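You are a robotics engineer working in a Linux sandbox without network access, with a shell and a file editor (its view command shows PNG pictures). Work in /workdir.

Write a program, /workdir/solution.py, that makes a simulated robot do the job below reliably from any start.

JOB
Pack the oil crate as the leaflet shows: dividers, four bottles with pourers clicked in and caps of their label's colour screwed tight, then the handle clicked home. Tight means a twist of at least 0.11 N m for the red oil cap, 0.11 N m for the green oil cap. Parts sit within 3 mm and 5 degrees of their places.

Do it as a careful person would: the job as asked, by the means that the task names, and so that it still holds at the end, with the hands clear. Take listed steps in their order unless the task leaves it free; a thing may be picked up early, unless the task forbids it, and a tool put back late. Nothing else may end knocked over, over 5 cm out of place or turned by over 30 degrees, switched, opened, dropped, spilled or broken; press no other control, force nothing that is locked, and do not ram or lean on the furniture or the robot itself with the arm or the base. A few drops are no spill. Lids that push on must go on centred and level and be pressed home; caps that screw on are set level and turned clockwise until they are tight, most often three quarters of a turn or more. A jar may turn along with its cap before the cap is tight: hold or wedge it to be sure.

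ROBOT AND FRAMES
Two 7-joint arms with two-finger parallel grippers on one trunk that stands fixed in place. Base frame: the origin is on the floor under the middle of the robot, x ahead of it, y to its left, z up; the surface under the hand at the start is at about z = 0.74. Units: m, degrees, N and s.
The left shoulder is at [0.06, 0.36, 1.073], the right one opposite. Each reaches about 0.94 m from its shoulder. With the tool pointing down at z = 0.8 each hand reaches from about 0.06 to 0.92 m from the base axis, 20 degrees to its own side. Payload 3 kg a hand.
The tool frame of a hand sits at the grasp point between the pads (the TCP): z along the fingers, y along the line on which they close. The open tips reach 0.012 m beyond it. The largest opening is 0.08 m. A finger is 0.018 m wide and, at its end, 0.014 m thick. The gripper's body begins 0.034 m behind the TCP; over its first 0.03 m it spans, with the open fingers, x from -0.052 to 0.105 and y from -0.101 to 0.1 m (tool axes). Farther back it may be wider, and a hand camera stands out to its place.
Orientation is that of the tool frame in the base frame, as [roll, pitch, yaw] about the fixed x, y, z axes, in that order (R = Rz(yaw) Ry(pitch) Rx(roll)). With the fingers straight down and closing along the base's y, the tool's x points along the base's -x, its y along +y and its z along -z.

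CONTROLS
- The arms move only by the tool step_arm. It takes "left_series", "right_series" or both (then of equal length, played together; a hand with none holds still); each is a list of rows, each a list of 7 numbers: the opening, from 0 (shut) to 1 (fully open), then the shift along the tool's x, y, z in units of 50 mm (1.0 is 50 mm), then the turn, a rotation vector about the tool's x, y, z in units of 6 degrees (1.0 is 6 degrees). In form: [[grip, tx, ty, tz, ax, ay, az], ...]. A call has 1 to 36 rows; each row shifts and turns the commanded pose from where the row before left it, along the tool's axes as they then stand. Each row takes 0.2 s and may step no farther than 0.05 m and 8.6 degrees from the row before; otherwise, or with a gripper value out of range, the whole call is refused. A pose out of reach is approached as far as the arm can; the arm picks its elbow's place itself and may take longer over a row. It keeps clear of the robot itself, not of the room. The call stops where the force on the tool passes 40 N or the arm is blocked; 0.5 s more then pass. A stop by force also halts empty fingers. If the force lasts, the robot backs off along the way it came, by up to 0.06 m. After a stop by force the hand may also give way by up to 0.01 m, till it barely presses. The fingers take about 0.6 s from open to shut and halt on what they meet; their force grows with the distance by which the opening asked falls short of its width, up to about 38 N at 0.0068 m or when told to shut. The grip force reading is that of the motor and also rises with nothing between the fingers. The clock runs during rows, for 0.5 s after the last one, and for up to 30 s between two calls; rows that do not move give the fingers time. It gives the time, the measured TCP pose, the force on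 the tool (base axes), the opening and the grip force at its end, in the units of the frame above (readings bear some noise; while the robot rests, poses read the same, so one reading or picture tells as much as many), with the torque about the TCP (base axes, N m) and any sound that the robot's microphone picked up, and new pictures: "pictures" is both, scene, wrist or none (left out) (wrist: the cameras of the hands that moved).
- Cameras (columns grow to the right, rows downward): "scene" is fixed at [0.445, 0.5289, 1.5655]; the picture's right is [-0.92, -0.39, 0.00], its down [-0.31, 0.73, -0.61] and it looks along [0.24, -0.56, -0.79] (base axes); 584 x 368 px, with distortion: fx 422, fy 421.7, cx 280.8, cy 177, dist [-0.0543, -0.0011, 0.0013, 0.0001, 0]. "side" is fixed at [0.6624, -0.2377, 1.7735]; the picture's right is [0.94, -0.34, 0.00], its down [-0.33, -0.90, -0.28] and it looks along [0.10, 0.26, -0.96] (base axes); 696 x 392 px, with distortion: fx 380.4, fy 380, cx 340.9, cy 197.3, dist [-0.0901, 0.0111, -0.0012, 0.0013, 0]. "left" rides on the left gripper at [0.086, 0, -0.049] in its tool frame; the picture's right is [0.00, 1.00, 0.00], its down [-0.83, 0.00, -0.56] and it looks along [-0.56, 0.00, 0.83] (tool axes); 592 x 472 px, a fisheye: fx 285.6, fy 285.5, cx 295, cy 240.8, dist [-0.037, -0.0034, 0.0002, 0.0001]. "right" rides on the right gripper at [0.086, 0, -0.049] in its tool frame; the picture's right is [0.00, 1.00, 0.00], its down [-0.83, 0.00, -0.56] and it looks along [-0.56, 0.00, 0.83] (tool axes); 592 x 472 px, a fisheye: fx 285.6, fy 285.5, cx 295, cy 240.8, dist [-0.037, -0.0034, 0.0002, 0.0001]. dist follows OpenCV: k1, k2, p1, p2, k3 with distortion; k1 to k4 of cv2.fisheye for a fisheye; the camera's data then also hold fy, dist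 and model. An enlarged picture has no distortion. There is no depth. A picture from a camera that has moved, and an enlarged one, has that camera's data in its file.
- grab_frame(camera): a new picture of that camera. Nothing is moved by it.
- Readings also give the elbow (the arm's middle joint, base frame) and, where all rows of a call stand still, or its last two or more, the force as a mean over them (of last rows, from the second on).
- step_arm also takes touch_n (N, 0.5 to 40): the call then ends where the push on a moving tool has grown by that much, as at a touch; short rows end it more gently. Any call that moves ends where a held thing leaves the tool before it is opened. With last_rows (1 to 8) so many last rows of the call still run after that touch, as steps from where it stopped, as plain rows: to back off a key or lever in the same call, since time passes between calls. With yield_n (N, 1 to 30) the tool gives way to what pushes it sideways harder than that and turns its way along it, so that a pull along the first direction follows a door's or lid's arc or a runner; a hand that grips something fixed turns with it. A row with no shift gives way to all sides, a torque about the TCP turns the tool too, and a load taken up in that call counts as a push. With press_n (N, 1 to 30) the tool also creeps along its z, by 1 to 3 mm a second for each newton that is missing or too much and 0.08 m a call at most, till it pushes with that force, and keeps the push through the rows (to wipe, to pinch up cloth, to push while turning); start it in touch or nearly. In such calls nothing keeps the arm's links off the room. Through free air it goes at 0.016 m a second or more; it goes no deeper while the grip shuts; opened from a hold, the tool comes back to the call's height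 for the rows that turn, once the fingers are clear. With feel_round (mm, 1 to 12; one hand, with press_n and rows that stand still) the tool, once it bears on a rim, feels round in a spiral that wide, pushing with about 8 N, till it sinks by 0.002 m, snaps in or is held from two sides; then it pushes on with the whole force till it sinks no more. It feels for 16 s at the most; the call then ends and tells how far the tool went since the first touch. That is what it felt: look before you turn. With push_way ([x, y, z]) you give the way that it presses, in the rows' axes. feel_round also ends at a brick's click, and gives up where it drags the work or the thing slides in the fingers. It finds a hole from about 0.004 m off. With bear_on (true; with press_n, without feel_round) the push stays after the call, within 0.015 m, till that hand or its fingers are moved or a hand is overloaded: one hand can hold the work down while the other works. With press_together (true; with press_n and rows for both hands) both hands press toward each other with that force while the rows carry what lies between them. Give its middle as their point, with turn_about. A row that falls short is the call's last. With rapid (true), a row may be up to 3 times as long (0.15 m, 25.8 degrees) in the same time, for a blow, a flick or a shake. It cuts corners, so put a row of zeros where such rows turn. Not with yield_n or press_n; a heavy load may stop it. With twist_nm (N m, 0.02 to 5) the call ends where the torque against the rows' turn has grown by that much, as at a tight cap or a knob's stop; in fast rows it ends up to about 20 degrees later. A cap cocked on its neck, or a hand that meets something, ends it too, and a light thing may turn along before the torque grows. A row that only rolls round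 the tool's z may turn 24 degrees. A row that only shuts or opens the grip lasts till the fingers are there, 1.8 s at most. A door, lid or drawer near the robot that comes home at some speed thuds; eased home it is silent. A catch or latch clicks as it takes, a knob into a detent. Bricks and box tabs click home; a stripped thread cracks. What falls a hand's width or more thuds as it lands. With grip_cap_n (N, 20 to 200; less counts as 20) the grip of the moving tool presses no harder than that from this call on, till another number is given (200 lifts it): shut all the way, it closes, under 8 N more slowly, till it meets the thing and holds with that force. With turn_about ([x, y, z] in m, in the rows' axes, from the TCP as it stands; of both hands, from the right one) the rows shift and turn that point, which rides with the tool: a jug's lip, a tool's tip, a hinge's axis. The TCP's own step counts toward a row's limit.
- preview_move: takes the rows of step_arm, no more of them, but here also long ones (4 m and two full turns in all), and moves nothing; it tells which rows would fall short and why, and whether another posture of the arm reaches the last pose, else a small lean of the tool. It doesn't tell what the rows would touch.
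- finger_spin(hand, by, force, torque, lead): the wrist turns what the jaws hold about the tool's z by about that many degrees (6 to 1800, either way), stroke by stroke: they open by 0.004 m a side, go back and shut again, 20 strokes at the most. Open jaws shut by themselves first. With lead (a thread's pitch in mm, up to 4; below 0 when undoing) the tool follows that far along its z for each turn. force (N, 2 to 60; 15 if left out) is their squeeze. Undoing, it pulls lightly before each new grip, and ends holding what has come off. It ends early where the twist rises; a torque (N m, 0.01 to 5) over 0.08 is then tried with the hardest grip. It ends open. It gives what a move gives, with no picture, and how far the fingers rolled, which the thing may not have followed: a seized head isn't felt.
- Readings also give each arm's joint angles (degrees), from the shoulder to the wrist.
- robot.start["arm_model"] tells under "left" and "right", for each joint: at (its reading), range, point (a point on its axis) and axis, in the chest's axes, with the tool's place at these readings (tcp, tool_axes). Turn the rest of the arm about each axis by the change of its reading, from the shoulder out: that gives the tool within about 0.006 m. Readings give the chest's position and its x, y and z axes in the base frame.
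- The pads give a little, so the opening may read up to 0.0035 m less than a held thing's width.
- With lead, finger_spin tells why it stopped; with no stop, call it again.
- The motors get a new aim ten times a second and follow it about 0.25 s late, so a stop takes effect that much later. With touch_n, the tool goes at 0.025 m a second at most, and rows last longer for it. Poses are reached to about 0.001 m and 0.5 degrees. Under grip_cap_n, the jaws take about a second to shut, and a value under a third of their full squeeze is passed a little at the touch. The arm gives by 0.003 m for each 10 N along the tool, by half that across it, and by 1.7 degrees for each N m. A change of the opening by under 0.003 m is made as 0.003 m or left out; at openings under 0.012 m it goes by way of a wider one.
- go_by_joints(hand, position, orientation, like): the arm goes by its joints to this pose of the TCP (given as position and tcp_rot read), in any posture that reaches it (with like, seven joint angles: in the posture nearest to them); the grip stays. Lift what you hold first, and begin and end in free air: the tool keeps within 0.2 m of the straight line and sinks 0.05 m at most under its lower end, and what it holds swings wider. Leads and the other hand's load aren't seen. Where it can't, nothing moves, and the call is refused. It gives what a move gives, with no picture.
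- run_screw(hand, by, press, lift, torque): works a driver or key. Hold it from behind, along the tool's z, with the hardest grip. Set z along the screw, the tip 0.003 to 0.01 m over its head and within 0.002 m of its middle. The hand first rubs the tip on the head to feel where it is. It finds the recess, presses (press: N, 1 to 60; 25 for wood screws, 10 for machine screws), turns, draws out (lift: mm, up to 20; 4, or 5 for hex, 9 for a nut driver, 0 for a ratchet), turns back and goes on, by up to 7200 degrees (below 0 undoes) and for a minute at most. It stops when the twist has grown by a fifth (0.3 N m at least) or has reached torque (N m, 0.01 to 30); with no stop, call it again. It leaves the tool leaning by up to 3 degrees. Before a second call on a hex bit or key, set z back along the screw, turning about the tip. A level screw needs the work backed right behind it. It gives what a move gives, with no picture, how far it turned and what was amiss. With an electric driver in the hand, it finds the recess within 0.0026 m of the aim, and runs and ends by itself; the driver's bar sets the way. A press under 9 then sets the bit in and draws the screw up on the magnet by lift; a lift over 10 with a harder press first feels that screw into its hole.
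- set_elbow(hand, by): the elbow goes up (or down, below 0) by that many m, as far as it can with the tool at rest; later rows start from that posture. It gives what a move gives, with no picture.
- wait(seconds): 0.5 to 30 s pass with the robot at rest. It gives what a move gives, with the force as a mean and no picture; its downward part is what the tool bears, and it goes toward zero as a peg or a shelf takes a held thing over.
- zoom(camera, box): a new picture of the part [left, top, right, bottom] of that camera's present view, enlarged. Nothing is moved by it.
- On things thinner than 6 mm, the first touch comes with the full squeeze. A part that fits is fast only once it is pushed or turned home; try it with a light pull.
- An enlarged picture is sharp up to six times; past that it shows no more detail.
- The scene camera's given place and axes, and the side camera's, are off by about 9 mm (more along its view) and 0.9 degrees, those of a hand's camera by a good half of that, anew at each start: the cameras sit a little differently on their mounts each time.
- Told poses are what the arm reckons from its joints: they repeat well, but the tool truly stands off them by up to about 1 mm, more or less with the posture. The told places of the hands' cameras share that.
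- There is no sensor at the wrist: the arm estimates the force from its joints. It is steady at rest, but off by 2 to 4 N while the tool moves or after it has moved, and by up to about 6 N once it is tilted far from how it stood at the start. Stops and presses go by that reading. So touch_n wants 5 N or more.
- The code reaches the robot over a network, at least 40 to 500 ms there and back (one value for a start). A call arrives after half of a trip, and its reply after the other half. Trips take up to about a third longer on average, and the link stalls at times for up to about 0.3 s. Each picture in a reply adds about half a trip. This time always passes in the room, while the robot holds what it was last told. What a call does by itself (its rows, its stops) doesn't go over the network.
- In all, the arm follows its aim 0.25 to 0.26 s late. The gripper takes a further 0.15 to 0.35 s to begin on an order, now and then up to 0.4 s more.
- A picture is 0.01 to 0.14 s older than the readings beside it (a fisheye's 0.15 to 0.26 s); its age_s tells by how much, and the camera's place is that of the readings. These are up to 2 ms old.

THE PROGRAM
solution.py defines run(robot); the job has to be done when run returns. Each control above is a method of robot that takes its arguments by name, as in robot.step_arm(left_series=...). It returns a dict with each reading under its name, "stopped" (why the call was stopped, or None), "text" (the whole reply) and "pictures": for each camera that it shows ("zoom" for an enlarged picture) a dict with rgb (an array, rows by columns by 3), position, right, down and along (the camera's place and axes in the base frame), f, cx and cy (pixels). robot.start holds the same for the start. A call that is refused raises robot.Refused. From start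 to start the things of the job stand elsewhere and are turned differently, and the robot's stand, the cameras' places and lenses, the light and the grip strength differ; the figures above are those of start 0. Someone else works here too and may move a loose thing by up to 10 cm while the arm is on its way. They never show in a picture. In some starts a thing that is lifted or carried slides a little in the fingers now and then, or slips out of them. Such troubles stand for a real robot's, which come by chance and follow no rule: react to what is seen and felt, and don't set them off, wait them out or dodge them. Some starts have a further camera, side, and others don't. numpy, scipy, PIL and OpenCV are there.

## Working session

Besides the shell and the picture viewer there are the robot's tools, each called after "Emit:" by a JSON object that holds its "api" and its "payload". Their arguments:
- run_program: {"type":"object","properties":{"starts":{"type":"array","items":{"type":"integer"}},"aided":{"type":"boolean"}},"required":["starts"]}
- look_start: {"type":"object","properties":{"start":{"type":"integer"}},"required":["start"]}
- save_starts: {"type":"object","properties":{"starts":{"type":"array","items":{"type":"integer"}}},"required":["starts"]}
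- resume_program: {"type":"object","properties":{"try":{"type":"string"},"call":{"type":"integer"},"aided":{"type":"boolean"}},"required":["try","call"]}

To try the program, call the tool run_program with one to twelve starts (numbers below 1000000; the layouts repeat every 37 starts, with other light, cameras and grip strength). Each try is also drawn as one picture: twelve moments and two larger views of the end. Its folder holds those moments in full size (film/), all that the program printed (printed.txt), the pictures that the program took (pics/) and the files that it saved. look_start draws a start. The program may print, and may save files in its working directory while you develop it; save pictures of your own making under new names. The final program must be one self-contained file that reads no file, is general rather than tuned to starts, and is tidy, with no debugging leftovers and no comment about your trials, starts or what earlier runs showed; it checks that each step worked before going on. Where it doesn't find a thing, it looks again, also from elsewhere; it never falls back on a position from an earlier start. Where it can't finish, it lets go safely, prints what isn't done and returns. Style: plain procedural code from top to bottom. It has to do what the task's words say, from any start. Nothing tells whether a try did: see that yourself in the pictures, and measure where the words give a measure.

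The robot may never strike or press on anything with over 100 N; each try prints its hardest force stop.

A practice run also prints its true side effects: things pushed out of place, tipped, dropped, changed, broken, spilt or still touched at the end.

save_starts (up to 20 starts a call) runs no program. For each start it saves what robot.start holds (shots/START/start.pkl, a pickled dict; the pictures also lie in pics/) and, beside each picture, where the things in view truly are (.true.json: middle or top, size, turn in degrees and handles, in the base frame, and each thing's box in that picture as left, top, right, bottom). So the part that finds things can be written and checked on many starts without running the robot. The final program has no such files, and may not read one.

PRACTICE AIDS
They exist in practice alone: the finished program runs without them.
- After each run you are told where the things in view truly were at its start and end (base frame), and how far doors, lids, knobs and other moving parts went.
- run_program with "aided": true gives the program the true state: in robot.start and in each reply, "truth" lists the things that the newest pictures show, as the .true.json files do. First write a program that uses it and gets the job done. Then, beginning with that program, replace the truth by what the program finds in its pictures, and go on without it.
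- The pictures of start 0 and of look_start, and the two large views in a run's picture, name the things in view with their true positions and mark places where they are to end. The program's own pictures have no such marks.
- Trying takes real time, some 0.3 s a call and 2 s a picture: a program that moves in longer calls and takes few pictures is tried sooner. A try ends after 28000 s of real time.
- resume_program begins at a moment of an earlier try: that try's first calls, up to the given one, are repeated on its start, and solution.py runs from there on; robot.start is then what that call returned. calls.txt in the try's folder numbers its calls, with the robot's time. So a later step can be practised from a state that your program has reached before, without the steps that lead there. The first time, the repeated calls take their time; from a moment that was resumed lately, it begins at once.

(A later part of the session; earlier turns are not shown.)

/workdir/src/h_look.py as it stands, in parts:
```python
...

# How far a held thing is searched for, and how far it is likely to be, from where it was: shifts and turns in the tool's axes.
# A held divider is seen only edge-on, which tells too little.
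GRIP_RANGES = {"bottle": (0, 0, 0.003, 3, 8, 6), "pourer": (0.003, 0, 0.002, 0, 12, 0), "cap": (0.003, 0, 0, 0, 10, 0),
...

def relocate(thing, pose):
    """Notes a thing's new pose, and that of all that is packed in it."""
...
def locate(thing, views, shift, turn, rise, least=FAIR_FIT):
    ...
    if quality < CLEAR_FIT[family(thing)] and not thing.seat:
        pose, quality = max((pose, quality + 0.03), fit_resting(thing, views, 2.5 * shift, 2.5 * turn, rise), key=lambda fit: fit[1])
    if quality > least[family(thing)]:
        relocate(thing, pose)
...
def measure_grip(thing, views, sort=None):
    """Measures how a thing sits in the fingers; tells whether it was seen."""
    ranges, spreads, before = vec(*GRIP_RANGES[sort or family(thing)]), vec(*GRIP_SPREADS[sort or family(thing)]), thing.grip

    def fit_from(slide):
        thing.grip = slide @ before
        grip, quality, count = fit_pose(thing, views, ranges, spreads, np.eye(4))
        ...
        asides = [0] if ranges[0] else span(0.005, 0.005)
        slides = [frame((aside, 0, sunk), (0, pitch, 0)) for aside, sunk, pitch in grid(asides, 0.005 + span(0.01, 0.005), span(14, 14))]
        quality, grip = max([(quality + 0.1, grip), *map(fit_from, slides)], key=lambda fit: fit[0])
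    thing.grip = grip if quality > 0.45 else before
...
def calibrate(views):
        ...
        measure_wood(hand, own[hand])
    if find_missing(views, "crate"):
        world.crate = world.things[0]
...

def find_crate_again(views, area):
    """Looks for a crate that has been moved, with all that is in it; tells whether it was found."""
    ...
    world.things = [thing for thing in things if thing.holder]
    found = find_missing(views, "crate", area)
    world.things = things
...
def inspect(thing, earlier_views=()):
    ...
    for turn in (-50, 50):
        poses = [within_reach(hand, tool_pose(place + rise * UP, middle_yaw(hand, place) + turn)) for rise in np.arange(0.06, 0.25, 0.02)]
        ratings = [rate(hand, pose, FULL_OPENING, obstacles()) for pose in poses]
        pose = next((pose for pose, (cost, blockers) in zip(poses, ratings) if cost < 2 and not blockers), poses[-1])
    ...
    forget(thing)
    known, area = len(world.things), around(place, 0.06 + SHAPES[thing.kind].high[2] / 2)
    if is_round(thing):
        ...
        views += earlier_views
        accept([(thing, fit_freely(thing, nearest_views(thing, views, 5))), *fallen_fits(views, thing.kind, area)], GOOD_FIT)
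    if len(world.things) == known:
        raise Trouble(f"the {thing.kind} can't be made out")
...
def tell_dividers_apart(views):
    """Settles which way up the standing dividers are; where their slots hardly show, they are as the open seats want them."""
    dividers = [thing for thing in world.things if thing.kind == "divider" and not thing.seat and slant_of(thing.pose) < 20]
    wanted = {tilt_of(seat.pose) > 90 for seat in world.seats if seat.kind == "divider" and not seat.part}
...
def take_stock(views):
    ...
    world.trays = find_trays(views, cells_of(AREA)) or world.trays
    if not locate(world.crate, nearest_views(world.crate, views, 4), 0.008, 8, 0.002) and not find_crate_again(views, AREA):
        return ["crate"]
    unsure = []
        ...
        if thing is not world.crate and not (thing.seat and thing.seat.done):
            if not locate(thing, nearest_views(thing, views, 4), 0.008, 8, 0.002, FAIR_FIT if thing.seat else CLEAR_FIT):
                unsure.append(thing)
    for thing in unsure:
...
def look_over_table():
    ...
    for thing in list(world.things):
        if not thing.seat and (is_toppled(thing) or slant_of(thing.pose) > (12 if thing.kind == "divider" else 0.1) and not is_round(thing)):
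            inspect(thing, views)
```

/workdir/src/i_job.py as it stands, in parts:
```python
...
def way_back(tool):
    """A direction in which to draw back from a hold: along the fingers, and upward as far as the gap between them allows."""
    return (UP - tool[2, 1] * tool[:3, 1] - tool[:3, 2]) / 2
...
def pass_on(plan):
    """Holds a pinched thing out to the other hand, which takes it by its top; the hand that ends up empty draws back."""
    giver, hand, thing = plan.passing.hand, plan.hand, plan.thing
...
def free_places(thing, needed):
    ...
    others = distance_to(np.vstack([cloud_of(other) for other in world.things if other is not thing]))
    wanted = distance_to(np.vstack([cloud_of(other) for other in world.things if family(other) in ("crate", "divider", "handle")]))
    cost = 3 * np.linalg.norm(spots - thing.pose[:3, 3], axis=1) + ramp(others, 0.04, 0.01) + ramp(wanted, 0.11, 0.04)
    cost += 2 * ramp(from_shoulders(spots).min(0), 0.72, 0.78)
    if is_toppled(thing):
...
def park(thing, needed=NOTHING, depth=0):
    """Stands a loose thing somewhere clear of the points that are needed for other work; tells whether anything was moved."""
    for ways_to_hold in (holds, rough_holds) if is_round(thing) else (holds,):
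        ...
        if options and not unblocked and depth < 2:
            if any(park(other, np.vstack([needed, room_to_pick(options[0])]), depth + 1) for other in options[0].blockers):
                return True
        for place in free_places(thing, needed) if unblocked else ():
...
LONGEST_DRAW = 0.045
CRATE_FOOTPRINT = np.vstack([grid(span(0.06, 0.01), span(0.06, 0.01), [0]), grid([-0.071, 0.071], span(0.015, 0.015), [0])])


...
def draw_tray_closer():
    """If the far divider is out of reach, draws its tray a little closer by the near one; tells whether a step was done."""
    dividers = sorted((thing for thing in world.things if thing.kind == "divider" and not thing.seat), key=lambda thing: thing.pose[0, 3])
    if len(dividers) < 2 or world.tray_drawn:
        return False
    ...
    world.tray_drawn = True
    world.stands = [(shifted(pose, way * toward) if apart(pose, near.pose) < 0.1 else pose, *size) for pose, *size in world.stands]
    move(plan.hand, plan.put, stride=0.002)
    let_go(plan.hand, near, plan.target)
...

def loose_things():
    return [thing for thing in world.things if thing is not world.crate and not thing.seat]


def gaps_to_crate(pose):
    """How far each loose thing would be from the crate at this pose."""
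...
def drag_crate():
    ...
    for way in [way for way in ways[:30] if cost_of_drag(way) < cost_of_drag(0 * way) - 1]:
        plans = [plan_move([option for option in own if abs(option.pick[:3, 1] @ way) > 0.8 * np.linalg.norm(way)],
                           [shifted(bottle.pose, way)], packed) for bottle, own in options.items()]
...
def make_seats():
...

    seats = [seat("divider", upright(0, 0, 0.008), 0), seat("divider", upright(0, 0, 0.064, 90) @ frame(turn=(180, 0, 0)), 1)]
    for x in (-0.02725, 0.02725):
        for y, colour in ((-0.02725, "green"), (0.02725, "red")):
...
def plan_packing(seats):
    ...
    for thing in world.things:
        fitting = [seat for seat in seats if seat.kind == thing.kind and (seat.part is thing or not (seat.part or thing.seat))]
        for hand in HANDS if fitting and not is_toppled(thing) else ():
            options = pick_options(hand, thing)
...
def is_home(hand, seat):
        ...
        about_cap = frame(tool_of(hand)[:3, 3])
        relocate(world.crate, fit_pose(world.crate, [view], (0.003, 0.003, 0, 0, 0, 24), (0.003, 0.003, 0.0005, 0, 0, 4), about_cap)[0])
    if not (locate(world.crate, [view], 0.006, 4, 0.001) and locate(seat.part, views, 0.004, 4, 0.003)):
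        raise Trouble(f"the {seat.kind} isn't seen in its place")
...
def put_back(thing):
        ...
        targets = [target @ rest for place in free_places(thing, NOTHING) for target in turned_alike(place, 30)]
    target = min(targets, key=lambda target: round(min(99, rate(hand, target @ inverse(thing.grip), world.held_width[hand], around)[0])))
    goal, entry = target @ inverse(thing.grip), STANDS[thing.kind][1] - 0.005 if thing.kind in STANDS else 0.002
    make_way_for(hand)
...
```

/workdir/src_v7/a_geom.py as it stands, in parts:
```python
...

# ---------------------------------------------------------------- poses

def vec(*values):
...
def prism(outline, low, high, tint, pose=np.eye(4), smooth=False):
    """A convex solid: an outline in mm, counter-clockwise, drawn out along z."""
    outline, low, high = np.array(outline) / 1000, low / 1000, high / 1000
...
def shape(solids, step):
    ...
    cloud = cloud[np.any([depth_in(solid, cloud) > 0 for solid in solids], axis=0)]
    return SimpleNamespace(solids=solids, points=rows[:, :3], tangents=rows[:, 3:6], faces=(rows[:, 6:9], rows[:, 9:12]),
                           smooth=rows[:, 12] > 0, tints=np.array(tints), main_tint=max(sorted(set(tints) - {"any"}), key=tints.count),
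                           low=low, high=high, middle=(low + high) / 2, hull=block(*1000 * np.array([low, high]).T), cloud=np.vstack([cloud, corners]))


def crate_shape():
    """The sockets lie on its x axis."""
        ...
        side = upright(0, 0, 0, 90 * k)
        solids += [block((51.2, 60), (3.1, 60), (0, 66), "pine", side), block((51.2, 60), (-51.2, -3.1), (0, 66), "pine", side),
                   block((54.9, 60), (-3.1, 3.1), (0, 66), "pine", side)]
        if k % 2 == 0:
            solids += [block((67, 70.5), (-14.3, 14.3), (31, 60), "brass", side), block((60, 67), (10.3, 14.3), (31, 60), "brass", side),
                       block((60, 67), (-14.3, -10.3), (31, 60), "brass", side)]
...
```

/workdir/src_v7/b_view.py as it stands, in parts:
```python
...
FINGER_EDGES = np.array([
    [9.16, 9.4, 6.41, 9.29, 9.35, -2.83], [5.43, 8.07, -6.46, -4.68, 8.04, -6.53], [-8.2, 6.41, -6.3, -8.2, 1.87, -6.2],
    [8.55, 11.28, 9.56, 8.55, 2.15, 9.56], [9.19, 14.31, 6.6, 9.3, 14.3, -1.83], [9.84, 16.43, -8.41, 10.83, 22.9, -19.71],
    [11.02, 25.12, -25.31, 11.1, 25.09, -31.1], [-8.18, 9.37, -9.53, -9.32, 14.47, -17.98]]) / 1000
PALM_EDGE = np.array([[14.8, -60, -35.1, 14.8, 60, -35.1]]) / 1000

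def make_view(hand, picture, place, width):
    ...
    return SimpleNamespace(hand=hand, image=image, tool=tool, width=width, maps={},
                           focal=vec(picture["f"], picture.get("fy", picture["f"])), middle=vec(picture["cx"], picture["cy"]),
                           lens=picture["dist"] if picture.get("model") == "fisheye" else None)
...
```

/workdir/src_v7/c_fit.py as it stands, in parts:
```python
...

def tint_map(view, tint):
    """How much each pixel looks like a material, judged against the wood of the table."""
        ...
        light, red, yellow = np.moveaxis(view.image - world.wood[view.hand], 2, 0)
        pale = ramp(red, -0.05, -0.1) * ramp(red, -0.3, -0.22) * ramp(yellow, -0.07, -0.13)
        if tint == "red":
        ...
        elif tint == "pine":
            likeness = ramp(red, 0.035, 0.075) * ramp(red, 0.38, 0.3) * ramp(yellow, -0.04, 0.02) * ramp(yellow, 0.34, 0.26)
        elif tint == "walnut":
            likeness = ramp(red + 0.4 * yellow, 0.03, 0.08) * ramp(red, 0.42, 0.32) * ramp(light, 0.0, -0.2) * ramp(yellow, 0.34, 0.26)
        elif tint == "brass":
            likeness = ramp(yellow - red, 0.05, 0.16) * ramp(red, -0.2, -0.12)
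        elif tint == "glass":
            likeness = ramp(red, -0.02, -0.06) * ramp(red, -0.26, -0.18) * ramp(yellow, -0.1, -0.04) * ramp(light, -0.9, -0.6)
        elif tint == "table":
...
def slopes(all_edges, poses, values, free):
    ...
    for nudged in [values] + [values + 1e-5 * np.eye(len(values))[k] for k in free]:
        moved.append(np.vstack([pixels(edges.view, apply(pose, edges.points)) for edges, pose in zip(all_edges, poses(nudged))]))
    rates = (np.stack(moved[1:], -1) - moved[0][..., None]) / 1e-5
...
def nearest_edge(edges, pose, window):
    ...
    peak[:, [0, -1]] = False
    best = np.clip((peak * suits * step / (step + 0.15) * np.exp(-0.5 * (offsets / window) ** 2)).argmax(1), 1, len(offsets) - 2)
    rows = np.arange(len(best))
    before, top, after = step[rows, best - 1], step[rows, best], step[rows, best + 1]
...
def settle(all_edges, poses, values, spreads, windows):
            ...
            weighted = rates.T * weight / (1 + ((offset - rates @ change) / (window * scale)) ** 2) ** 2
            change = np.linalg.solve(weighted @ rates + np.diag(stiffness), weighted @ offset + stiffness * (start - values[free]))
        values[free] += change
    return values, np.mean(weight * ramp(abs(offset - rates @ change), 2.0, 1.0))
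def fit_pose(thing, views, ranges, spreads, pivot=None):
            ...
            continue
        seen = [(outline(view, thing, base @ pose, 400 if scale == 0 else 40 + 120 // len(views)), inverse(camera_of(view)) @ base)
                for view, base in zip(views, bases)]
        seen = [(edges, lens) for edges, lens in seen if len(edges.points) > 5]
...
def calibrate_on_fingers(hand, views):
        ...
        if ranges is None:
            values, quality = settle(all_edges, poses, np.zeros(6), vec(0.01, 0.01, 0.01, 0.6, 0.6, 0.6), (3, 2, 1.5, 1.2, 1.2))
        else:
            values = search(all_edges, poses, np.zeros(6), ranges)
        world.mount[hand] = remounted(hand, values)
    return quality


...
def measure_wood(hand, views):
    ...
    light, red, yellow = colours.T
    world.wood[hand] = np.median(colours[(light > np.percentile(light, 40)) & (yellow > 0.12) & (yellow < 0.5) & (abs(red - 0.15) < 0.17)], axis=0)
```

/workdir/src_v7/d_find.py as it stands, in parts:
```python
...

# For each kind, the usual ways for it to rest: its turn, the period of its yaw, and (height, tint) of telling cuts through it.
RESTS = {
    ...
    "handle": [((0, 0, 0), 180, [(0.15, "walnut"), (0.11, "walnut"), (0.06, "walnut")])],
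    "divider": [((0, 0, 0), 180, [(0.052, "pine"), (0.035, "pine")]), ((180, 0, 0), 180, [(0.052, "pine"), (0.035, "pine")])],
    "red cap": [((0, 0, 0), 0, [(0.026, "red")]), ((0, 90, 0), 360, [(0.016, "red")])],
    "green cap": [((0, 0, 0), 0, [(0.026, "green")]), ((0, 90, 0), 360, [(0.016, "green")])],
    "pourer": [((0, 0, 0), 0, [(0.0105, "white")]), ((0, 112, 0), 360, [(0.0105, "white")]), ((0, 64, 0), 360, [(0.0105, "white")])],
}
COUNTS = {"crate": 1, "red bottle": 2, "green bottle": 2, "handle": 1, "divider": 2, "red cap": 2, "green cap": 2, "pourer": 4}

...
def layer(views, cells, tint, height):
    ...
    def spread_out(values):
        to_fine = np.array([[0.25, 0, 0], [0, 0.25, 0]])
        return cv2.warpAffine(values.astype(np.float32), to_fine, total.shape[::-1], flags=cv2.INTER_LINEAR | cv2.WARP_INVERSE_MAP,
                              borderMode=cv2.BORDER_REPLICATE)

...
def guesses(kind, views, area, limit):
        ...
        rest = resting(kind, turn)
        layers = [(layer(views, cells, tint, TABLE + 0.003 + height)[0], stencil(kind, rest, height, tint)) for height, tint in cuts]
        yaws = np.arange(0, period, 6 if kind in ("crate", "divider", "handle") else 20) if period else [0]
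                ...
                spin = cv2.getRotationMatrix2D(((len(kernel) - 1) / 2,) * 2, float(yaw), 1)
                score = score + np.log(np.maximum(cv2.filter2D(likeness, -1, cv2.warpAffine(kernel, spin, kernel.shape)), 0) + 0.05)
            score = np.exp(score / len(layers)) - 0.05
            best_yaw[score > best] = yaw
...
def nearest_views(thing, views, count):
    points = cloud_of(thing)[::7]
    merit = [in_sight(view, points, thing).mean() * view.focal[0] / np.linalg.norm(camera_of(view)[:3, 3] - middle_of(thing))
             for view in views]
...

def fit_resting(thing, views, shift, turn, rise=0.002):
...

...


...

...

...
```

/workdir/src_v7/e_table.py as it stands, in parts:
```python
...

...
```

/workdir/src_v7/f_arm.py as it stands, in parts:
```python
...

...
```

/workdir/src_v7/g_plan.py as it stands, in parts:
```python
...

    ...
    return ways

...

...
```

```bash
cd /workdir && cat >> tools/ed.py <<'E'
import io,tokenize
def brk(marker):
    """break the line before the unique marker, aligned with the innermost open bracket"""
    hits=[f for f in sorted(glob.glob('/workdir/src/*.py')) for _ in range(open(f).read().count(marker))]
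    if len(hits)!=1: print('!!! FAILED',len(hits),repr(marker));return
    s=open(hits[0]).read();i=s.index(marker);row=s.count('\n',0,i)+1;col=i-s.rfind('\n',0,i)-1;st=[]
    for t in tokenize.generate_tokens(io.StringIO(s).readline):
        if t.start>=(row,col): break
        if t.type==tokenize.OP and t.string in '([{': st.append(t.end[1])
        elif t.type==tokenize.OP and t.string in ')]}': st.pop()
    if not st: print('!!! NO BRACKET',repr(marker));return
    open(hits[0],'w').write(s[:i].rstrip(' ')+'\n'+' '*st[-1]+s[i:])
E
cat > /tmp/astdump.py <<'E'
import ast,glob,sys
def funcs(d):
    t=ast.parse(''.join(open(f).read() for f in sorted(glob.glob(d+'/[a-z]_*.py'))))
    o={}
    for n in t.body:
        if isinstance(n,ast.FunctionDef) and ast.get_docstring(n): n.body=n.body[1:]
        o[getattr(n,'name',None) or ast.unparse(n)[:24]]=ast.unparse(n)
    return o
a,b=funcs(sys.argv[1]),funcs(sys.argv[2])
print([k for k in {**a,**b} if a.get(k)!=b.get(k)])
E
rm -rf /tmp/src_before; cp -r src /tmp/src_before
PYTHONPATH=tools python - <<'E'
from ed import sub,brk
# a
sub('a','''    return SimpleNamespace(solids=solids, points=rows[:, :3], tangents=rows[:, 3:6], faces=(rows[:, 6:9], rows[:, 9:12]),
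                           smooth=rows[:, 12] > 0, tints=np.array(tints), main_tint=max(sorted(set(tints) - {"any"}), key=tints.count),
                           low=low, high=high, middle=(low + high) / 2, hull=block(*1000 * np.array([low, high]).T), cloud=np.vstack([cloud, corners]))
''','''    return SimpleNamespace(solids=solids, points=rows[:, :3], tangents=rows[:, 3:6],
                           faces=(rows[:, 6:9], rows[:, 9:12]), smooth=rows[:, 12] > 0,
                           tints=np.array(tints), main_tint=max(sorted(set(tints) - {"any"}), key=tints.count),
                           low=low, high=high, middle=(low + high) / 2,
                           hull=block(*1000 * np.array([low, high]).T), cloud=np.vstack([cloud, corners]))
''')
brk('block((51.2, 60), (-51.2, -3.1)');brk('block((60, 67), (10.3, 14.3)')
# b
sub('b','''    [9.16, 9.4, 6.41, 9.29, 9.35, -2.83], [5.43, 8.07, -6.46, -4.68, 8.04, -6.53], [-8.2, 6.41, -6.3, -8.2, 1.87, -6.2],
    [8.55, 11.28, 9.56, 8.55, 2.15, 9.56], [9.19, 14.31, 6.6, 9.3, 14.3, -1.83], [9.84, 16.43, -8.41, 10.83, 22.9, -19.71],
''','''    [9.16, 9.4, 6.41, 9.29, 9.35, -2.83], [5.43, 8.07, -6.46, -4.68, 8.04, -6.53],
    [-8.2, 6.41, -6.3, -8.2, 1.87, -6.2], [8.55, 11.28, 9.56, 8.55, 2.15, 9.56],
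    [9.19, 14.31, 6.6, 9.3, 14.3, -1.83], [9.84, 16.43, -8.41, 10.83, 22.9, -19.71],
''')
brk('middle=vec(picture["cx"]')
# c
sub('c','''            likeness = ramp(red, 0.035, 0.075) * ramp(red, 0.38, 0.3) * ramp(yellow, -0.04, 0.02) * ramp(yellow, 0.34, 0.26)
''','''            likeness = band(red, 0.035, 0.075, 0.3, 0.38) * band(yellow, -0.04, 0.02, 0.26, 0.34)
''')
sub('c','''            likeness = ramp(red + 0.4 * yellow, 0.03, 0.08) * ramp(red, 0.42, 0.32) * ramp(light, 0.0, -0.2) * ramp(yellow, 0.34, 0.26)
''','''            dark = ramp(light, 0.0, -0.2)
            likeness = ramp(red + 0.4 * yellow, 0.03, 0.08) * ramp(red, 0.42, 0.32) * dark * ramp(yellow, 0.34, 0.26)
''')
sub('c','''ramp(red, -0.02, -0.06) * ramp(red, -0.26, -0.18) * ramp(yellow, -0.1, -0.04)''','''band(red, -0.26, -0.18, -0.06, -0.02) * ramp(yellow, -0.1, -0.04)''')
sub('c','''ramp(red, -0.05, -0.1) * ramp(red, -0.3, -0.22) * ramp(yellow, -0.07, -0.13)''','''band(red, -0.3, -0.22, -0.1, -0.05) * ramp(yellow, -0.07, -0.13)''')
sub('c','''def tint_map(view, tint):''','''def band(values, rise_from, rise_to, fall_from, fall_to):
    return ramp(values, rise_from, rise_to) * ramp(values, fall_to, fall_from)


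def tint_map(view, tint):''')
brk('for edges, pose in zip(all_edges, poses(nudged))')
sub('c','''    best = np.clip((peak * suits * step / (step + 0.15) * np.exp(-0.5 * (offsets / window) ** 2)).argmax(1), 1, len(offsets) - 2)
''','''    merit = peak * suits * step / (step + 0.15) * np.exp(-0.5 * (offsets / window) ** 2)
    best = np.clip(merit.argmax(1), 1, len(offsets) - 2)
''')
sub('c','''            change = np.linalg.solve(weighted @ rates + np.diag(stiffness), weighted @ offset + stiffness * (start - values[free]))
''','''            pull = weighted @ offset + stiffness * (start - values[free])
            change = np.linalg.solve(weighted @ rates + np.diag(stiffness), pull)
''')
sub('c','''        seen = [(outline(view, thing, base @ pose, 400 if scale == 0 else 40 + 120 // len(views)), inverse(camera_of(view)) @ base)
''','''        limit = 40 + 120 // len(views) if scale else 400
        seen = [(outline(view, thing, base @ pose, limit), inverse(camera_of(view)) @ base)
''')
sub('c','''            values, quality = settle(all_edges, poses, np.zeros(6), vec(0.01, 0.01, 0.01, 0.6, 0.6, 0.6), (3, 2, 1.5, 1.2, 1.2))
''','''            spreads = vec(0.01, 0.01, 0.01, 0.6, 0.6, 0.6)
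            values, _ = settle(all_edges, poses, np.zeros(6), spreads, (3, 2, 1.5, 1.2, 1.2))
''')
sub('c','''        world.mount[hand] = remounted(hand, values)
    return quality
''','''        world.mount[hand] = remounted(hand, values)
''')
sub('c','''    world.mount[hand] = remounted(hand, values)
    return values
''','''    world.mount[hand] = remounted(hand, values)
''')
sub('c','''    world.wood[hand] = np.median(colours[(light > np.percentile(light, 40)) & (yellow > 0.12) & (yellow < 0.5) & (abs(red - 0.15) < 0.17)], axis=0)
''','''    wooden = (light > np.percentile(light, 40)) & (yellow > 0.12) & (yellow < 0.5) & (abs(red - 0.15) < 0.17)
    world.wood[hand] = np.median(colours[wooden], axis=0)
''')
# d
sub('d','''# For each kind, the usual ways for it to rest: its turn, the period of its yaw, and (height, tint) of telling cuts through it.''','''# For each kind, the usual ways for it to rest: its turn, the period of its yaw, and telling cuts (height, tint).''')
sub('d','''    "divider": [((0, 0, 0), 180, [(0.052, "pine"), (0.035, "pine")]), ((180, 0, 0), 180, [(0.052, "pine"), (0.035, "pine")])],
''','''    "divider": [((roll, 0, 0), 180, [(0.052, "pine"), (0.035, "pine")]) for roll in (0, 180)],
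''')
brk('((0, 64, 0), 360')
brk('"red cap": 2, "green cap": 2, "pourer": 4')
sub('d','''        return cv2.warpAffine(values.astype(np.float32), to_fine, total.shape[::-1], flags=cv2.INTER_LINEAR | cv2.WARP_INVERSE_MAP,
                              borderMode=cv2.BORDER_REPLICATE)''','''        return cv2.warpAffine(values.astype(np.float32), to_fine, total.shape[::-1],
                              flags=cv2.INTER_LINEAR | cv2.WARP_INVERSE_MAP, borderMode=cv2.BORDER_REPLICATE)''')
brk('for height, tint in cuts]')
sub('d','''                score = score + np.log(np.maximum(cv2.filter2D(likeness, -1, cv2.warpAffine(kernel, spin, kernel.shape)), 0) + 0.05)
''','''                match = cv2.filter2D(likeness, -1, cv2.warpAffine(kernel, spin, kernel.shape))
                score = score + np.log(np.maximum(match, 0) + 0.05)
''')
sub('d','''    merit = [in_sight(view, points, thing).mean() * view.focal[0] / np.linalg.norm(camera_of(view)[:3, 3] - middle_of(thing))
             for view in views]
''','''    merit = [in_sight(view, points, thing).mean() * view.focal[0]
             / np.linalg.norm(camera_of(view)[:3, 3] - middle_of(thing)) for view in views]
''')
sub('d','''    pose, quality, count = fit_pose(thing, views, (shift, shift, 0, sway * (len(views) < 3), 0, turn), (0.005, 0.005, rise, sway / 3, 0, turn), pivot)
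''','''    ranges, spreads = (shift, shift, 0, sway * (len(views) < 3), 0, turn), (0.005, 0.005, rise, sway / 3, 0, turn)
    pose, quality, count = fit_pose(thing, views, ranges, spreads, pivot)
''')
brk('for other in world.things)\n\n\ndef turned_in_place')
sub('d','''            inner, outer = [likeness[tuple(np.rint(spot).astype(int).clip(0, np.array(likeness.shape) - 1).T)] for spot in spots]
            scores.append(np.bincount(rows, inner * (1 - 0.8 * outer), len(poses)) / (np.bincount(rows, minlength=len(poses)) + 1))
''','''            last = np.array(likeness.shape) - 1
            inner, outer = [likeness[tuple(np.rint(spot).astype(int).clip(0, last).T)] for spot in spots]
            total = np.bincount(rows, inner * (1 - 0.8 * outer), len(poses))
            scores.append(total / (np.bincount(rows, minlength=len(poses)) + 1))
''')
sub('d','''        poses = poses @ frames(model.middle + 0.006 * changes[:, :3], Rotation.from_rotvec(0.2 * changes[:, 3:])) @ frame(-model.middle)
''','''        nudges = frames(model.middle + 0.006 * changes[:, :3], Rotation.from_rotvec(0.2 * changes[:, 3:]))
        poses = poses @ nudges @ frame(-model.middle)
''')
sub('d','returns the quality of the fit, less a handicap for that freedom.','returns the quality of the fit, less a handicap.')
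# e
sub('e','''    front = xs[2:-2, 0][np.argmax((profile[4:] - profile[:-4]) * (abs(xs[2:-2, 0] - xs[outside < 0].min() + 0.08) < 0.075))]
''','''    before_trays = abs(xs[2:-2, 0] - xs[outside < 0].min() + 0.08) < 0.075
    front = xs[2:-2, 0][np.argmax((profile[4:] - profile[:-4]) * before_trays)]
''')
# f
brk('for step in steps]')
# g
sub('g','''    things = [thing for thing in world.things if not (thing.holder or thing in ignored or thing.seat and world.crate.holder)]''','''    things = [thing for thing in world.things
              if not (thing.holder or thing in ignored or thing.seat and world.crate.holder)]''')
sub('g','''    half = np.vstack([grid(*[np.linspace(a, b, int((b - a) / step) + 2) for a, b in box.T]) for box in hand_boxes(opening)])''','''    half = np.vstack([grid(*[np.linspace(a, b, int((b - a) / step) + 2) for a, b in box.T])
                      for box in hand_boxes(opening)])''')
sub('g',"""The tool's pose in a thing's axes; the thing may have to follow a lean of the tool, and may be put down at a slant.""","""The tool's pose in a thing's axes; the thing may follow a lean of the tool, and may be put down at a slant.""")
sub('g','''            ways.append(way_to_hold(spun @ hold, width, 0.15 * tilt_of(rest) + 0.02 * steepest + 50 * beyond, rest=rest @ inverse(spun)))
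''','''            cost = 0.15 * tilt_of(rest) + 0.02 * steepest + 50 * beyond
            ways.append(way_to_hold(spun @ hold, width, cost, rest=rest @ inverse(spun)))
''')
sub('g','''        width, askew = np.ptp(cloud_of(thing) @ tool[:3, 1]), abs(np.sin(2 * np.arccos(thing.pose[:3, 2] @ tool[:3, 1])))
''','''        width = np.ptp(cloud_of(thing) @ tool[:3, 1])
        askew = abs(np.sin(2 * np.arccos(thing.pose[:3, 2] @ tool[:3, 1])))
''')
sub('g','''            ways += [way_to_hold(turned @ tool_pose((0, 0, beyond - sunk), yaw), across, cost, slack=0.25 * width + 0.002) for yaw in (0, 180)]
''','''            for yaw in (0, 180):
                hold = turned @ tool_pose((0, 0, beyond - sunk), yaw)
                ways.append(way_to_hold(hold, across, cost, slack=0.25 * width + 0.002))
''')
brk('for yaw, roll in grid((0, 180), span(24, 3))')
sub('g','''    return [way_to_hold(tool_pose((0, 0, height + 0.00012 * abs(pitch)), yaw) @ frame(turn=(0, pitch, 0)), width, 0.6 * abs(pitch))
            for yaw, pitch''','''    return [way_to_hold(tool_pose((0, 0, height + 0.00012 * abs(pitch)), yaw) @ frame(turn=(0, pitch, 0)),
                        width, 0.6 * abs(pitch))
            for yaw, pitch''')
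sub('g','''    apart_by = [frame((0, 0, back)) @ between for back in (0, 0.03, 0.06)] + [between @ frame((0, 0, -back)) for back in (0.03, 0.06)]
''','''    apart_by = [frame((0, 0, back)) @ between for back in (0, 0.03, 0.06)]
    apart_by += [between @ frame((0, 0, -back)) for back in (0.03, 0.06)]
''')
sub('g','''    poses = [upright(min(tray[0, 3] for tray in world.trays) - 0.06, 0, 1.02, yaw) @ vee for yaw in sorted(span(40, 20), key=abs)]
    return next((pose for pose in poses if all(off_middle(hand, pose @ hold) < 110 and spare_reach(hand, pose @ hold) > 0.02
                                                and tilt_of(pose @ hold) > 130 for hand, hold in holds_of.items())), None)
''','''    for yaw in sorted(span(40, 20), key=abs):
        pose = upright(min(tray[0, 3] for tray in world.trays) - 0.06, 0, 1.02, yaw) @ vee
        if all(off_middle(hand, pose @ hold) < 110 and spare_reach(hand, pose @ hold) > 0.02
               and tilt_of(pose @ hold) > 130 for hand, hold in holds_of.items()):
            return pose
    return None
''')
sub('g','''                options.append(SimpleNamespace(**{**vars(pinch), **vars(way), "hand": hand, "cost": 4 + pinch.cost + way.cost, "passing": pinch},
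                                               meeting=meeting))
''','''                cost = 4 + pinch.cost + way.cost
                options.append(amended(pinch, **vars(amended(way, cost=cost)), hand=hand, passing=pinch, meeting=meeting))
''')
sub('g','''            options.append(SimpleNamespace(**{**vars(way), "cost": way.cost + cost}, hand=hand, thing=thing, pick=pick,
                                           blockers=blockers, passing=None))
''','''            options.append(amended(way, cost=way.cost + cost, hand=hand, thing=thing, pick=pick,
                                   blockers=blockers, passing=None))
''')
sub('g','''                best = SimpleNamespace(**{**vars(option), "cost": cost, "blockers": option.blockers | blockers},
                                       target=target @ option.rest, put=put)
''','''                blockers |= option.blockers
                best = amended(option, cost=cost, blockers=blockers, target=target @ option.rest, put=put)
''')
sub('g','''                best = SimpleNamespace(**{**vars(slide), "cost": cost, "blockers": blockers}, hand=hand, thing=thing, width=0,
                                       pick=tools[0], put=tools[-1], passing=None)
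''','''                best = amended(slide, cost=cost, blockers=blockers, hand=hand, thing=thing, width=0,
                               pick=tools[0], put=tools[-1], passing=None)
''')
sub('g','''                options.append(amended(pinch, **vars(amended(way, cost=cost)), hand=hand, passing=pinch, meeting=meeting))
''','''                options.append(amended(way, cost=cost, hand=hand, thing=thing, pick=pinch.pick,
                                       blockers=pinch.blockers, passing=pinch, meeting=meeting))
''')
sub('d','''    return SimpleNamespace(**{**vars(view), "maps": maps})''','''    return amended(view, maps=maps)''')
sub('a','''# ---------------------------------------------------------------- poses
''','''def amended(record, **changes):
    return SimpleNamespace(**{**vars(record), **changes})


# ---------------------------------------------------------------- poses
''')
sub('g','''    return [within_reach(hand, shifted(pose, (top - pose[2, 3]) * UP)) for pose in (start, goal) if top > pose[2, 3] + 0.001] + [goal]
''','''    corners = [shifted(pose, (top - pose[2, 3]) * UP) for pose in (start, goal) if top > pose[2, 3] + 0.001]
    return [within_reach(hand, corner) for corner in corners] + [goal]
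''')
sub('g','''            cost, blockers = slide.cost + 30 * np.linalg.norm((spot - middle)[:2]) + failures_near(hand, tools[0]), slide.blockers
''','''            cost = slide.cost + 30 * np.linalg.norm((spot - middle)[:2]) + failures_near(hand, tools[0])
            blockers = slide.blockers
''')
# h
sub('h','''# How far a held thing is searched for, and how far it is likely to be, from where it was: shifts and turns in the tool's axes.
# A held divider''','''# How far a held thing is searched for, and how far it is likely to have slid: shifts and turns in the tool's axes.
# A held divider''')
sub('h','''        pose, quality = max((pose, quality + 0.03), fit_resting(thing, views, 2.5 * shift, 2.5 * turn, rise), key=lambda fit: fit[1])
''','''        wider = fit_resting(thing, views, 2.5 * shift, 2.5 * turn, rise)
        pose, quality = max((pose, quality + 0.03), wider, key=lambda fit: fit[1])
''')
sub('h','''    ranges, spreads, before = vec(*GRIP_RANGES[sort or family(thing)]), vec(*GRIP_SPREADS[sort or family(thing)]), thing.grip
''','''    sort, before = sort or family(thing), thing.grip
    ranges, spreads = vec(*GRIP_RANGES[sort]), vec(*GRIP_SPREADS[sort])
''')
brk('for aside, sunk, pitch in grid(')
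sub('h','''        poses = [within_reach(hand, tool_pose(place + rise * UP, middle_yaw(hand, place) + turn)) for rise in''','''        poses = [within_reach(hand, tool_pose(place + rise * UP, middle_yaw(hand, place) + turn))
                 for rise in''')
sub('h','''        accept([(thing, fit_freely(thing, nearest_views(thing, views, 5))), *fallen_fits(views, thing.kind, area)], GOOD_FIT)
''','''        as_before = thing, fit_freely(thing, nearest_views(thing, views, 5))
        accept([as_before, *fallen_fits(views, thing.kind, area)], GOOD_FIT)
''')
sub('h','''Settles which way up the standing dividers are; where their slots hardly show, they are as the open seats want them.''','''Settles which way up the standing dividers are; where their slots hardly show, as the open seats want them.''')
sub('h','''    dividers = [thing for thing in world.things if thing.kind == "divider" and not thing.seat and slant_of(thing.pose) < 20]''','''    dividers = [thing for thing in loose_things() if thing.kind == "divider" and slant_of(thing.pose) < 20]''')
sub('i','''def loose_things():
    return [thing for thing in world.things if thing is not world.crate and not thing.seat]


''','')
sub('h','''def relocate(thing, pose):''','''def loose_things():
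    return [thing for thing in world.things if thing is not world.crate and not thing.seat]


def relocate(thing, pose):''')
sub('h','''    if not locate(world.crate, nearest_views(world.crate, views, 4), 0.008, 8, 0.002) and not find_crate_again(views, AREA):
''','''    if not (locate(world.crate, nearest_views(world.crate, views, 4), 0.008, 8, 0.002) or find_crate_again(views)):
''')
sub('h','def find_crate_again(views, area):','def find_crate_again(views):')
sub('h','find_missing(views, "crate", area)','find_missing(views, "crate")')
sub('h','''            if not locate(thing, nearest_views(thing, views, 4), 0.008, 8, 0.002, FAIR_FIT if thing.seat else CLEAR_FIT):
''','''            least = FAIR_FIT if thing.seat else CLEAR_FIT
            if not locate(thing, nearest_views(thing, views, 4), 0.008, 8, 0.002, least):
''')
sub('h','''        if not thing.seat and (is_toppled(thing) or slant_of(thing.pose) > (12 if thing.kind == "divider" else 0.1) and not is_round(thing)):
''','''        leans = not is_round(thing) and slant_of(thing.pose) > (12 if thing.kind == "divider" else 0.1)
        if not thing.seat and (is_toppled(thing) or leans):
''')
# i
sub('i','''A direction in which to draw back from a hold: along the fingers, and upward as far as the gap between them allows.''','''A direction in which to draw back from a hold: along the fingers, and upward as far as their gap allows.''')
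sub('i','''Holds a pinched thing out to the other hand, which takes it by its top; the hand that ends up empty draws back.''','''Holds a pinched thing out to the other hand, which takes it by its top; the empty hand then draws back.''')
sub('i','''    wanted = distance_to(np.vstack([cloud_of(other) for other in world.things if family(other) in ("crate", "divider", "handle")]))
''','''    wanted = distance_to(np.vstack([cloud_of(other) for other in world.things
                                    if family(other) in ("crate", "divider", "handle")]))
''')
sub('i','''Stands a loose thing somewhere clear of the points that are needed for other work; tells whether anything was moved.''','''Stands a loose thing clear of the points that are needed for other work; tells whether anything was moved.''')
sub('i','''            if any(park(other, np.vstack([needed, room_to_pick(options[0])]), depth + 1) for other in options[0].blockers):
''','''            also_needed = np.vstack([needed, room_to_pick(options[0])])
            if any(park(other, also_needed, depth + 1) for other in options[0].blockers):
''')
sub('i','''CRATE_FOOTPRINT = np.vstack([grid(span(0.06, 0.01), span(0.06, 0.01), [0]), grid(''','''CRATE_FOOTPRINT = np.vstack([grid(span(0.06, 0.01), span(0.06, 0.01), [0]),
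                             grid(''')
sub('i','''If the far divider is out of reach, draws its tray a little closer by the near one; tells whether a step was done.''','''If the far divider is out of reach, draws its tray a little closer by the near one; tells whether it did.''')
sub('i','''    dividers = sorted((thing for thing in world.things if thing.kind == "divider" and not thing.seat), key=lambda thing: thing.pose[0, 3])
''','''    dividers = sorted((thing for thing in loose_things() if thing.kind == "divider"), key=lambda thing: thing.pose[0, 3])
''')
sub('i','''    world.stands = [(shifted(pose, way * toward) if apart(pose, near.pose) < 0.1 else pose, *size) for pose''','''    world.stands = [(shifted(pose, way * toward) if apart(pose, near.pose) < 0.1 else pose, *size)
                    for pose''')
sub('i','''        plans = [plan_move([option for option in own if abs(option.pick[:3, 1] @ way) > 0.8 * np.linalg.norm(way)],''','''        plans = [plan_move([option for option in own if abs(option.pick[:3, 1] @ way) > 0.8 * np.linalg.norm(way)],''')
sub('i','''    seats = [seat("divider", upright(0, 0, 0.008), 0), seat("divider", upright(0, 0, 0.064, 90)''','''    seats = [seat("divider", upright(0, 0, 0.008), 0),
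             seat("divider", upright(0, 0, 0.064, 90)''')
sub('i','''        fitting = [seat for seat in seats if seat.kind == thing.kind and (seat.part is thing or not (seat.part or thing.seat))]''','''        fitting = [seat for seat in seats
                   if seat.kind == thing.kind and (seat.part is thing or not (seat.part or thing.seat))]''')
sub('i','''        relocate(world.crate, fit_pose(world.crate, [view], (0.003, 0.003, 0, 0, 0, 24), (0.003, 0.003, 0.0005, 0, 0, 4), about_cap)[0])
''','''        ranges, spreads = (0.003, 0.003, 0, 0, 0, 24), (0.003, 0.003, 0.0005, 0, 0, 4)
        relocate(world.crate, fit_pose(world.crate, [view], ranges, spreads, about_cap)[0])
''')
sub('i','''    target = min(targets, key=lambda target: round(min(99, rate(hand, target @ inverse(thing.grip), world.held_width[hand], around)[0])))
''','''    costs = [rate(hand, target @ inverse(thing.grip), world.held_width[hand], around)[0] for target in targets]
    target = targets[np.argmin(np.round(costs))]
''')
E
python /tmp/astdump.py /tmp/src_before src; awk 'length>120 {print FILENAME":"FNR": "$0}' src/*.py | sed 's/src\///'
```

```text
['tint_map', 'nearest_edge', 'settle', 'fit_pose', 'calibrate_on_fingers', 'calibrate_on_crate', 'measure_wood', "RESTS = {'crate': [((0, ", 'guesses', 'fit_resting', 'unexplained', 'silhouette_scores', 'breed_pose', 'map_table', 'toppled_holds', 'rough_holds', 'pinches', 'reachable', 'hands_clear', 'meeting_pose', 'passed_on', 'plan_move', 'route', 'plan_slide', 'locate', 'measure_grip', 'find_crate_again', 'inspect', 'tell_dividers_apart', 'take_stock', 'look_over_table', 'park', 'draw_tray_closer', 'is_home', 'put_back', 'amended', 'band']
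i_job.py:191:     dividers = sorted((thing for thing in loose_things() if thing.kind == "divider"), key=lambda thing: thing.pose[0, 3])
i_job.py:273:     return 120 * max(0, farther_shoulder(poses[-1][:3, 3]) - 0.75) + 5 * ramp(gaps[-1], 0.06, 0).sum() + 10 * np.linalg.norm(way)
i_job.py:372:     """Pushes lightly toward a height over the goal, and wiggles if that is resisted; tells whether the tool got there."""
```

```bash
cd /workdir && PYTHONPATH=tools python - <<'E'
from ed import sub,brk
sub('i','''    dividers = sorted((thing for thing in loose_things() if thing.kind == "divider"), key=lambda thing: thing.pose[0, 3])
''','''    dividers = [thing for thing in loose_things() if thing.kind == "divider"]
''')
sub('i','''    near, far = dividers
''','''    near, far = sorted(dividers, key=lambda thing: thing.pose[0, 3])
''')
sub('i','''    return 120 * max(0, farther_shoulder(poses[-1][:3, 3]) - 0.75) + 5 * ramp(gaps[-1], 0.06, 0).sum() + 10 * np.linalg.norm(way)
''','''    too_far = max(0, farther_shoulder(poses[-1][:3, 3]) - 0.75)
    return 120 * too_far + 5 * ramp(gaps[-1], 0.06, 0).sum() + 10 * np.linalg.norm(way)
''')
sub('i','Pushes lightly toward a height over the goal, and wiggles if that is resisted; tells whether the tool got there.','Pushes lightly toward a height over the goal, and wiggles if resisted; tells whether the tool got there.')
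sub('i','''    move_to = shifted(goal, height * UP)
    play({hand: rows_through(hand, [move_to], 0.003)})''','''    play({hand: rows_through(hand, [shifted(goal, height * UP)], 0.003)})''')
E
python build.py; cat > /tmp/unused.py <<'E'
import ast,re,builtins
s=open('/workdir/solution.py').read();t=ast.parse(s)
names=[n.name for n in t.body if isinstance(n,(ast.FunctionDef,ast.ClassDef))]+[x.id for n in t.body if isinstance(n,ast.Assign) for x in n.targets if isinstance(x,ast.Name)]
loads={n.id for n in ast.walk(t) if isinstance(n,ast.Name) and isinstance(n.ctx,ast.Load)}
print('unused globals',[n for n in names if n not in loads]); print('dups',{n for n in names if names.count(n)>1})
imports={a.asname or a.name for n in t.body if isinstance(n,(ast.Import,ast.ImportFrom)) for a in n.names}
print('unused imports',imports-loads)
for f in t.body:
    if isinstance(f,ast.FunctionDef):
        st={n.id for n in ast.walk(f) if isinstance(n,ast.Name) and isinstance(n.ctx,ast.Store)}|{a.arg for n in ast.walk(f) if isinstance(n,ast.arguments) for a in n.args+[n.vararg,n.kwarg] if a}|{n.name for n in ast.walk(f) if isinstance(n,(ast.FunctionDef,ast.ExceptHandler)) and n is not f and n.name}
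        ld={n.id for n in ast.walk(f) if isinstance(n,ast.Name) and isinstance(n.ctx,ast.Load)}
        u=st-ld-{'_'};m=ld-st-set(names)-imports-set(dir(builtins));sh=st&set(names)
        if u or m or sh: print(f.name,'unused',u,'undefined',m,'shadows',sh)
E
python /tmp/unused.py; cat /tmp/fz_drop.txt
```

```text
2369 lines
unused globals ['run']
dups set()
unused imports set()
prism unused set() undefined set() shadows {'outline'}
rounded unused set() undefined set() shadows {'outline'}
stencil unused set() undefined set() shadows {'around'}
move unused set() undefined {'pictures', 'stride'} shadows set()
rate unused set() undefined set() shadows {'around'}
reachable unused set() undefined set() shadows {'around'}
hands_clear unused set() undefined set() shadows {'play'}
plan_move unused set() undefined set() shadows {'around'}
slides unused set() undefined set() shadows {'around'}
plan_slide unused set() undefined set() shadows {'around'}
measure_grip unused set() undefined set() shadows {'slides'}
put_back unused set() undefined set() shadows {'around'}
```

```bash
cd /workdir && PYTHONPATH=tools python - <<'E'
from ed import sub,brk
import re
sub('d','def around(place, reach):','def area_around(place, reach):')
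sub('h','len(world.things), around(place,','len(world.things), area_around(place,')
s=open('src/a_geom.py').read()
s=re.sub(r'\boutline\b(?! in mm)','polygon',s).replace('an outline in mm','a polygon in mm');open('src/a_geom.py','w').write(s)
sub('g','def hands_clear(pinch, way, play):','def hands_clear(pinch, way, leeway):')
sub('g','hand_points(way.width + play, 0.012)','hand_points(way.width + leeway, 0.012)')
sub('g','pinch.width + play).min()','pinch.width + leeway).min()')
sub('h','slides = [frame((aside, 0, sunk)','slips = [frame((aside, 0, sunk)')
sub('h','                  for aside, sunk, pitch in grid(','                 for aside, sunk, pitch in grid(')
sub('h','*map(fit_from, slides)]','*map(fit_from, slips)]')
sub('h','''    def fit_from(slide):
        thing.grip = slide @ before''','''    def fit_from(slip):
        thing.grip = slip @ before''')
E
python build.py; python /tmp/unused.py; grep -n "around(" dev/*.py | cut -c1-80 | head; grep -n "slips" -A1 src/h_look.py; cat dev/base.py | head; cat /tmp/fz_drop.txt; ps aux | grep fz.py | head -3
```

```text
2369 lines
unused globals ['run']
dups set()
unused imports set()
move unused set() undefined {'pictures', 'stride'} shadows set()
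dev/t12.py:9:        poses=next(guesses('pourer',vs,around(place,.065),4));res=[
107:        slips = [frame((aside, 0, sunk), (0, pitch, 0))
108-                 for aside, sunk, pitch in grid(asides, 0.005 + span(0.01, 0.005), span(14, 14))]
109:        quality, grip = max([(quality + 0.1, grip), *map(fit_from, slips)], key=lambda fit: fit[0])
110-    thing.grip = grip if quality > 0.45 else before
import sys,pickle,time,glob
sys.path.insert(0,'/workdir/tools')
from mont import montage
for f in sorted(glob.glob('/workdir/src/[a-z]_*.py')): exec(compile(open(f).read(),f,'exec'))
np.set_printoptions(linewidth=200,suppress=True,precision=3)
SS=[0,1,2,3,4,6,7,8,9,10,11,12]
_mv=make_view
def make_view(h,p,*a):
    v=_mv(h,p,*a);v.rgb=p['rgb'];return v
def kind_of(t):
agent    13366  0.0  0.0   7696  3192 ?        S    11:10   0:00 timeout 3000 python fz.py drop 1000 1150
agent    13504  0.0  0.0   4320  2676 ?        S    11:12   0:00 grep fz.py
```

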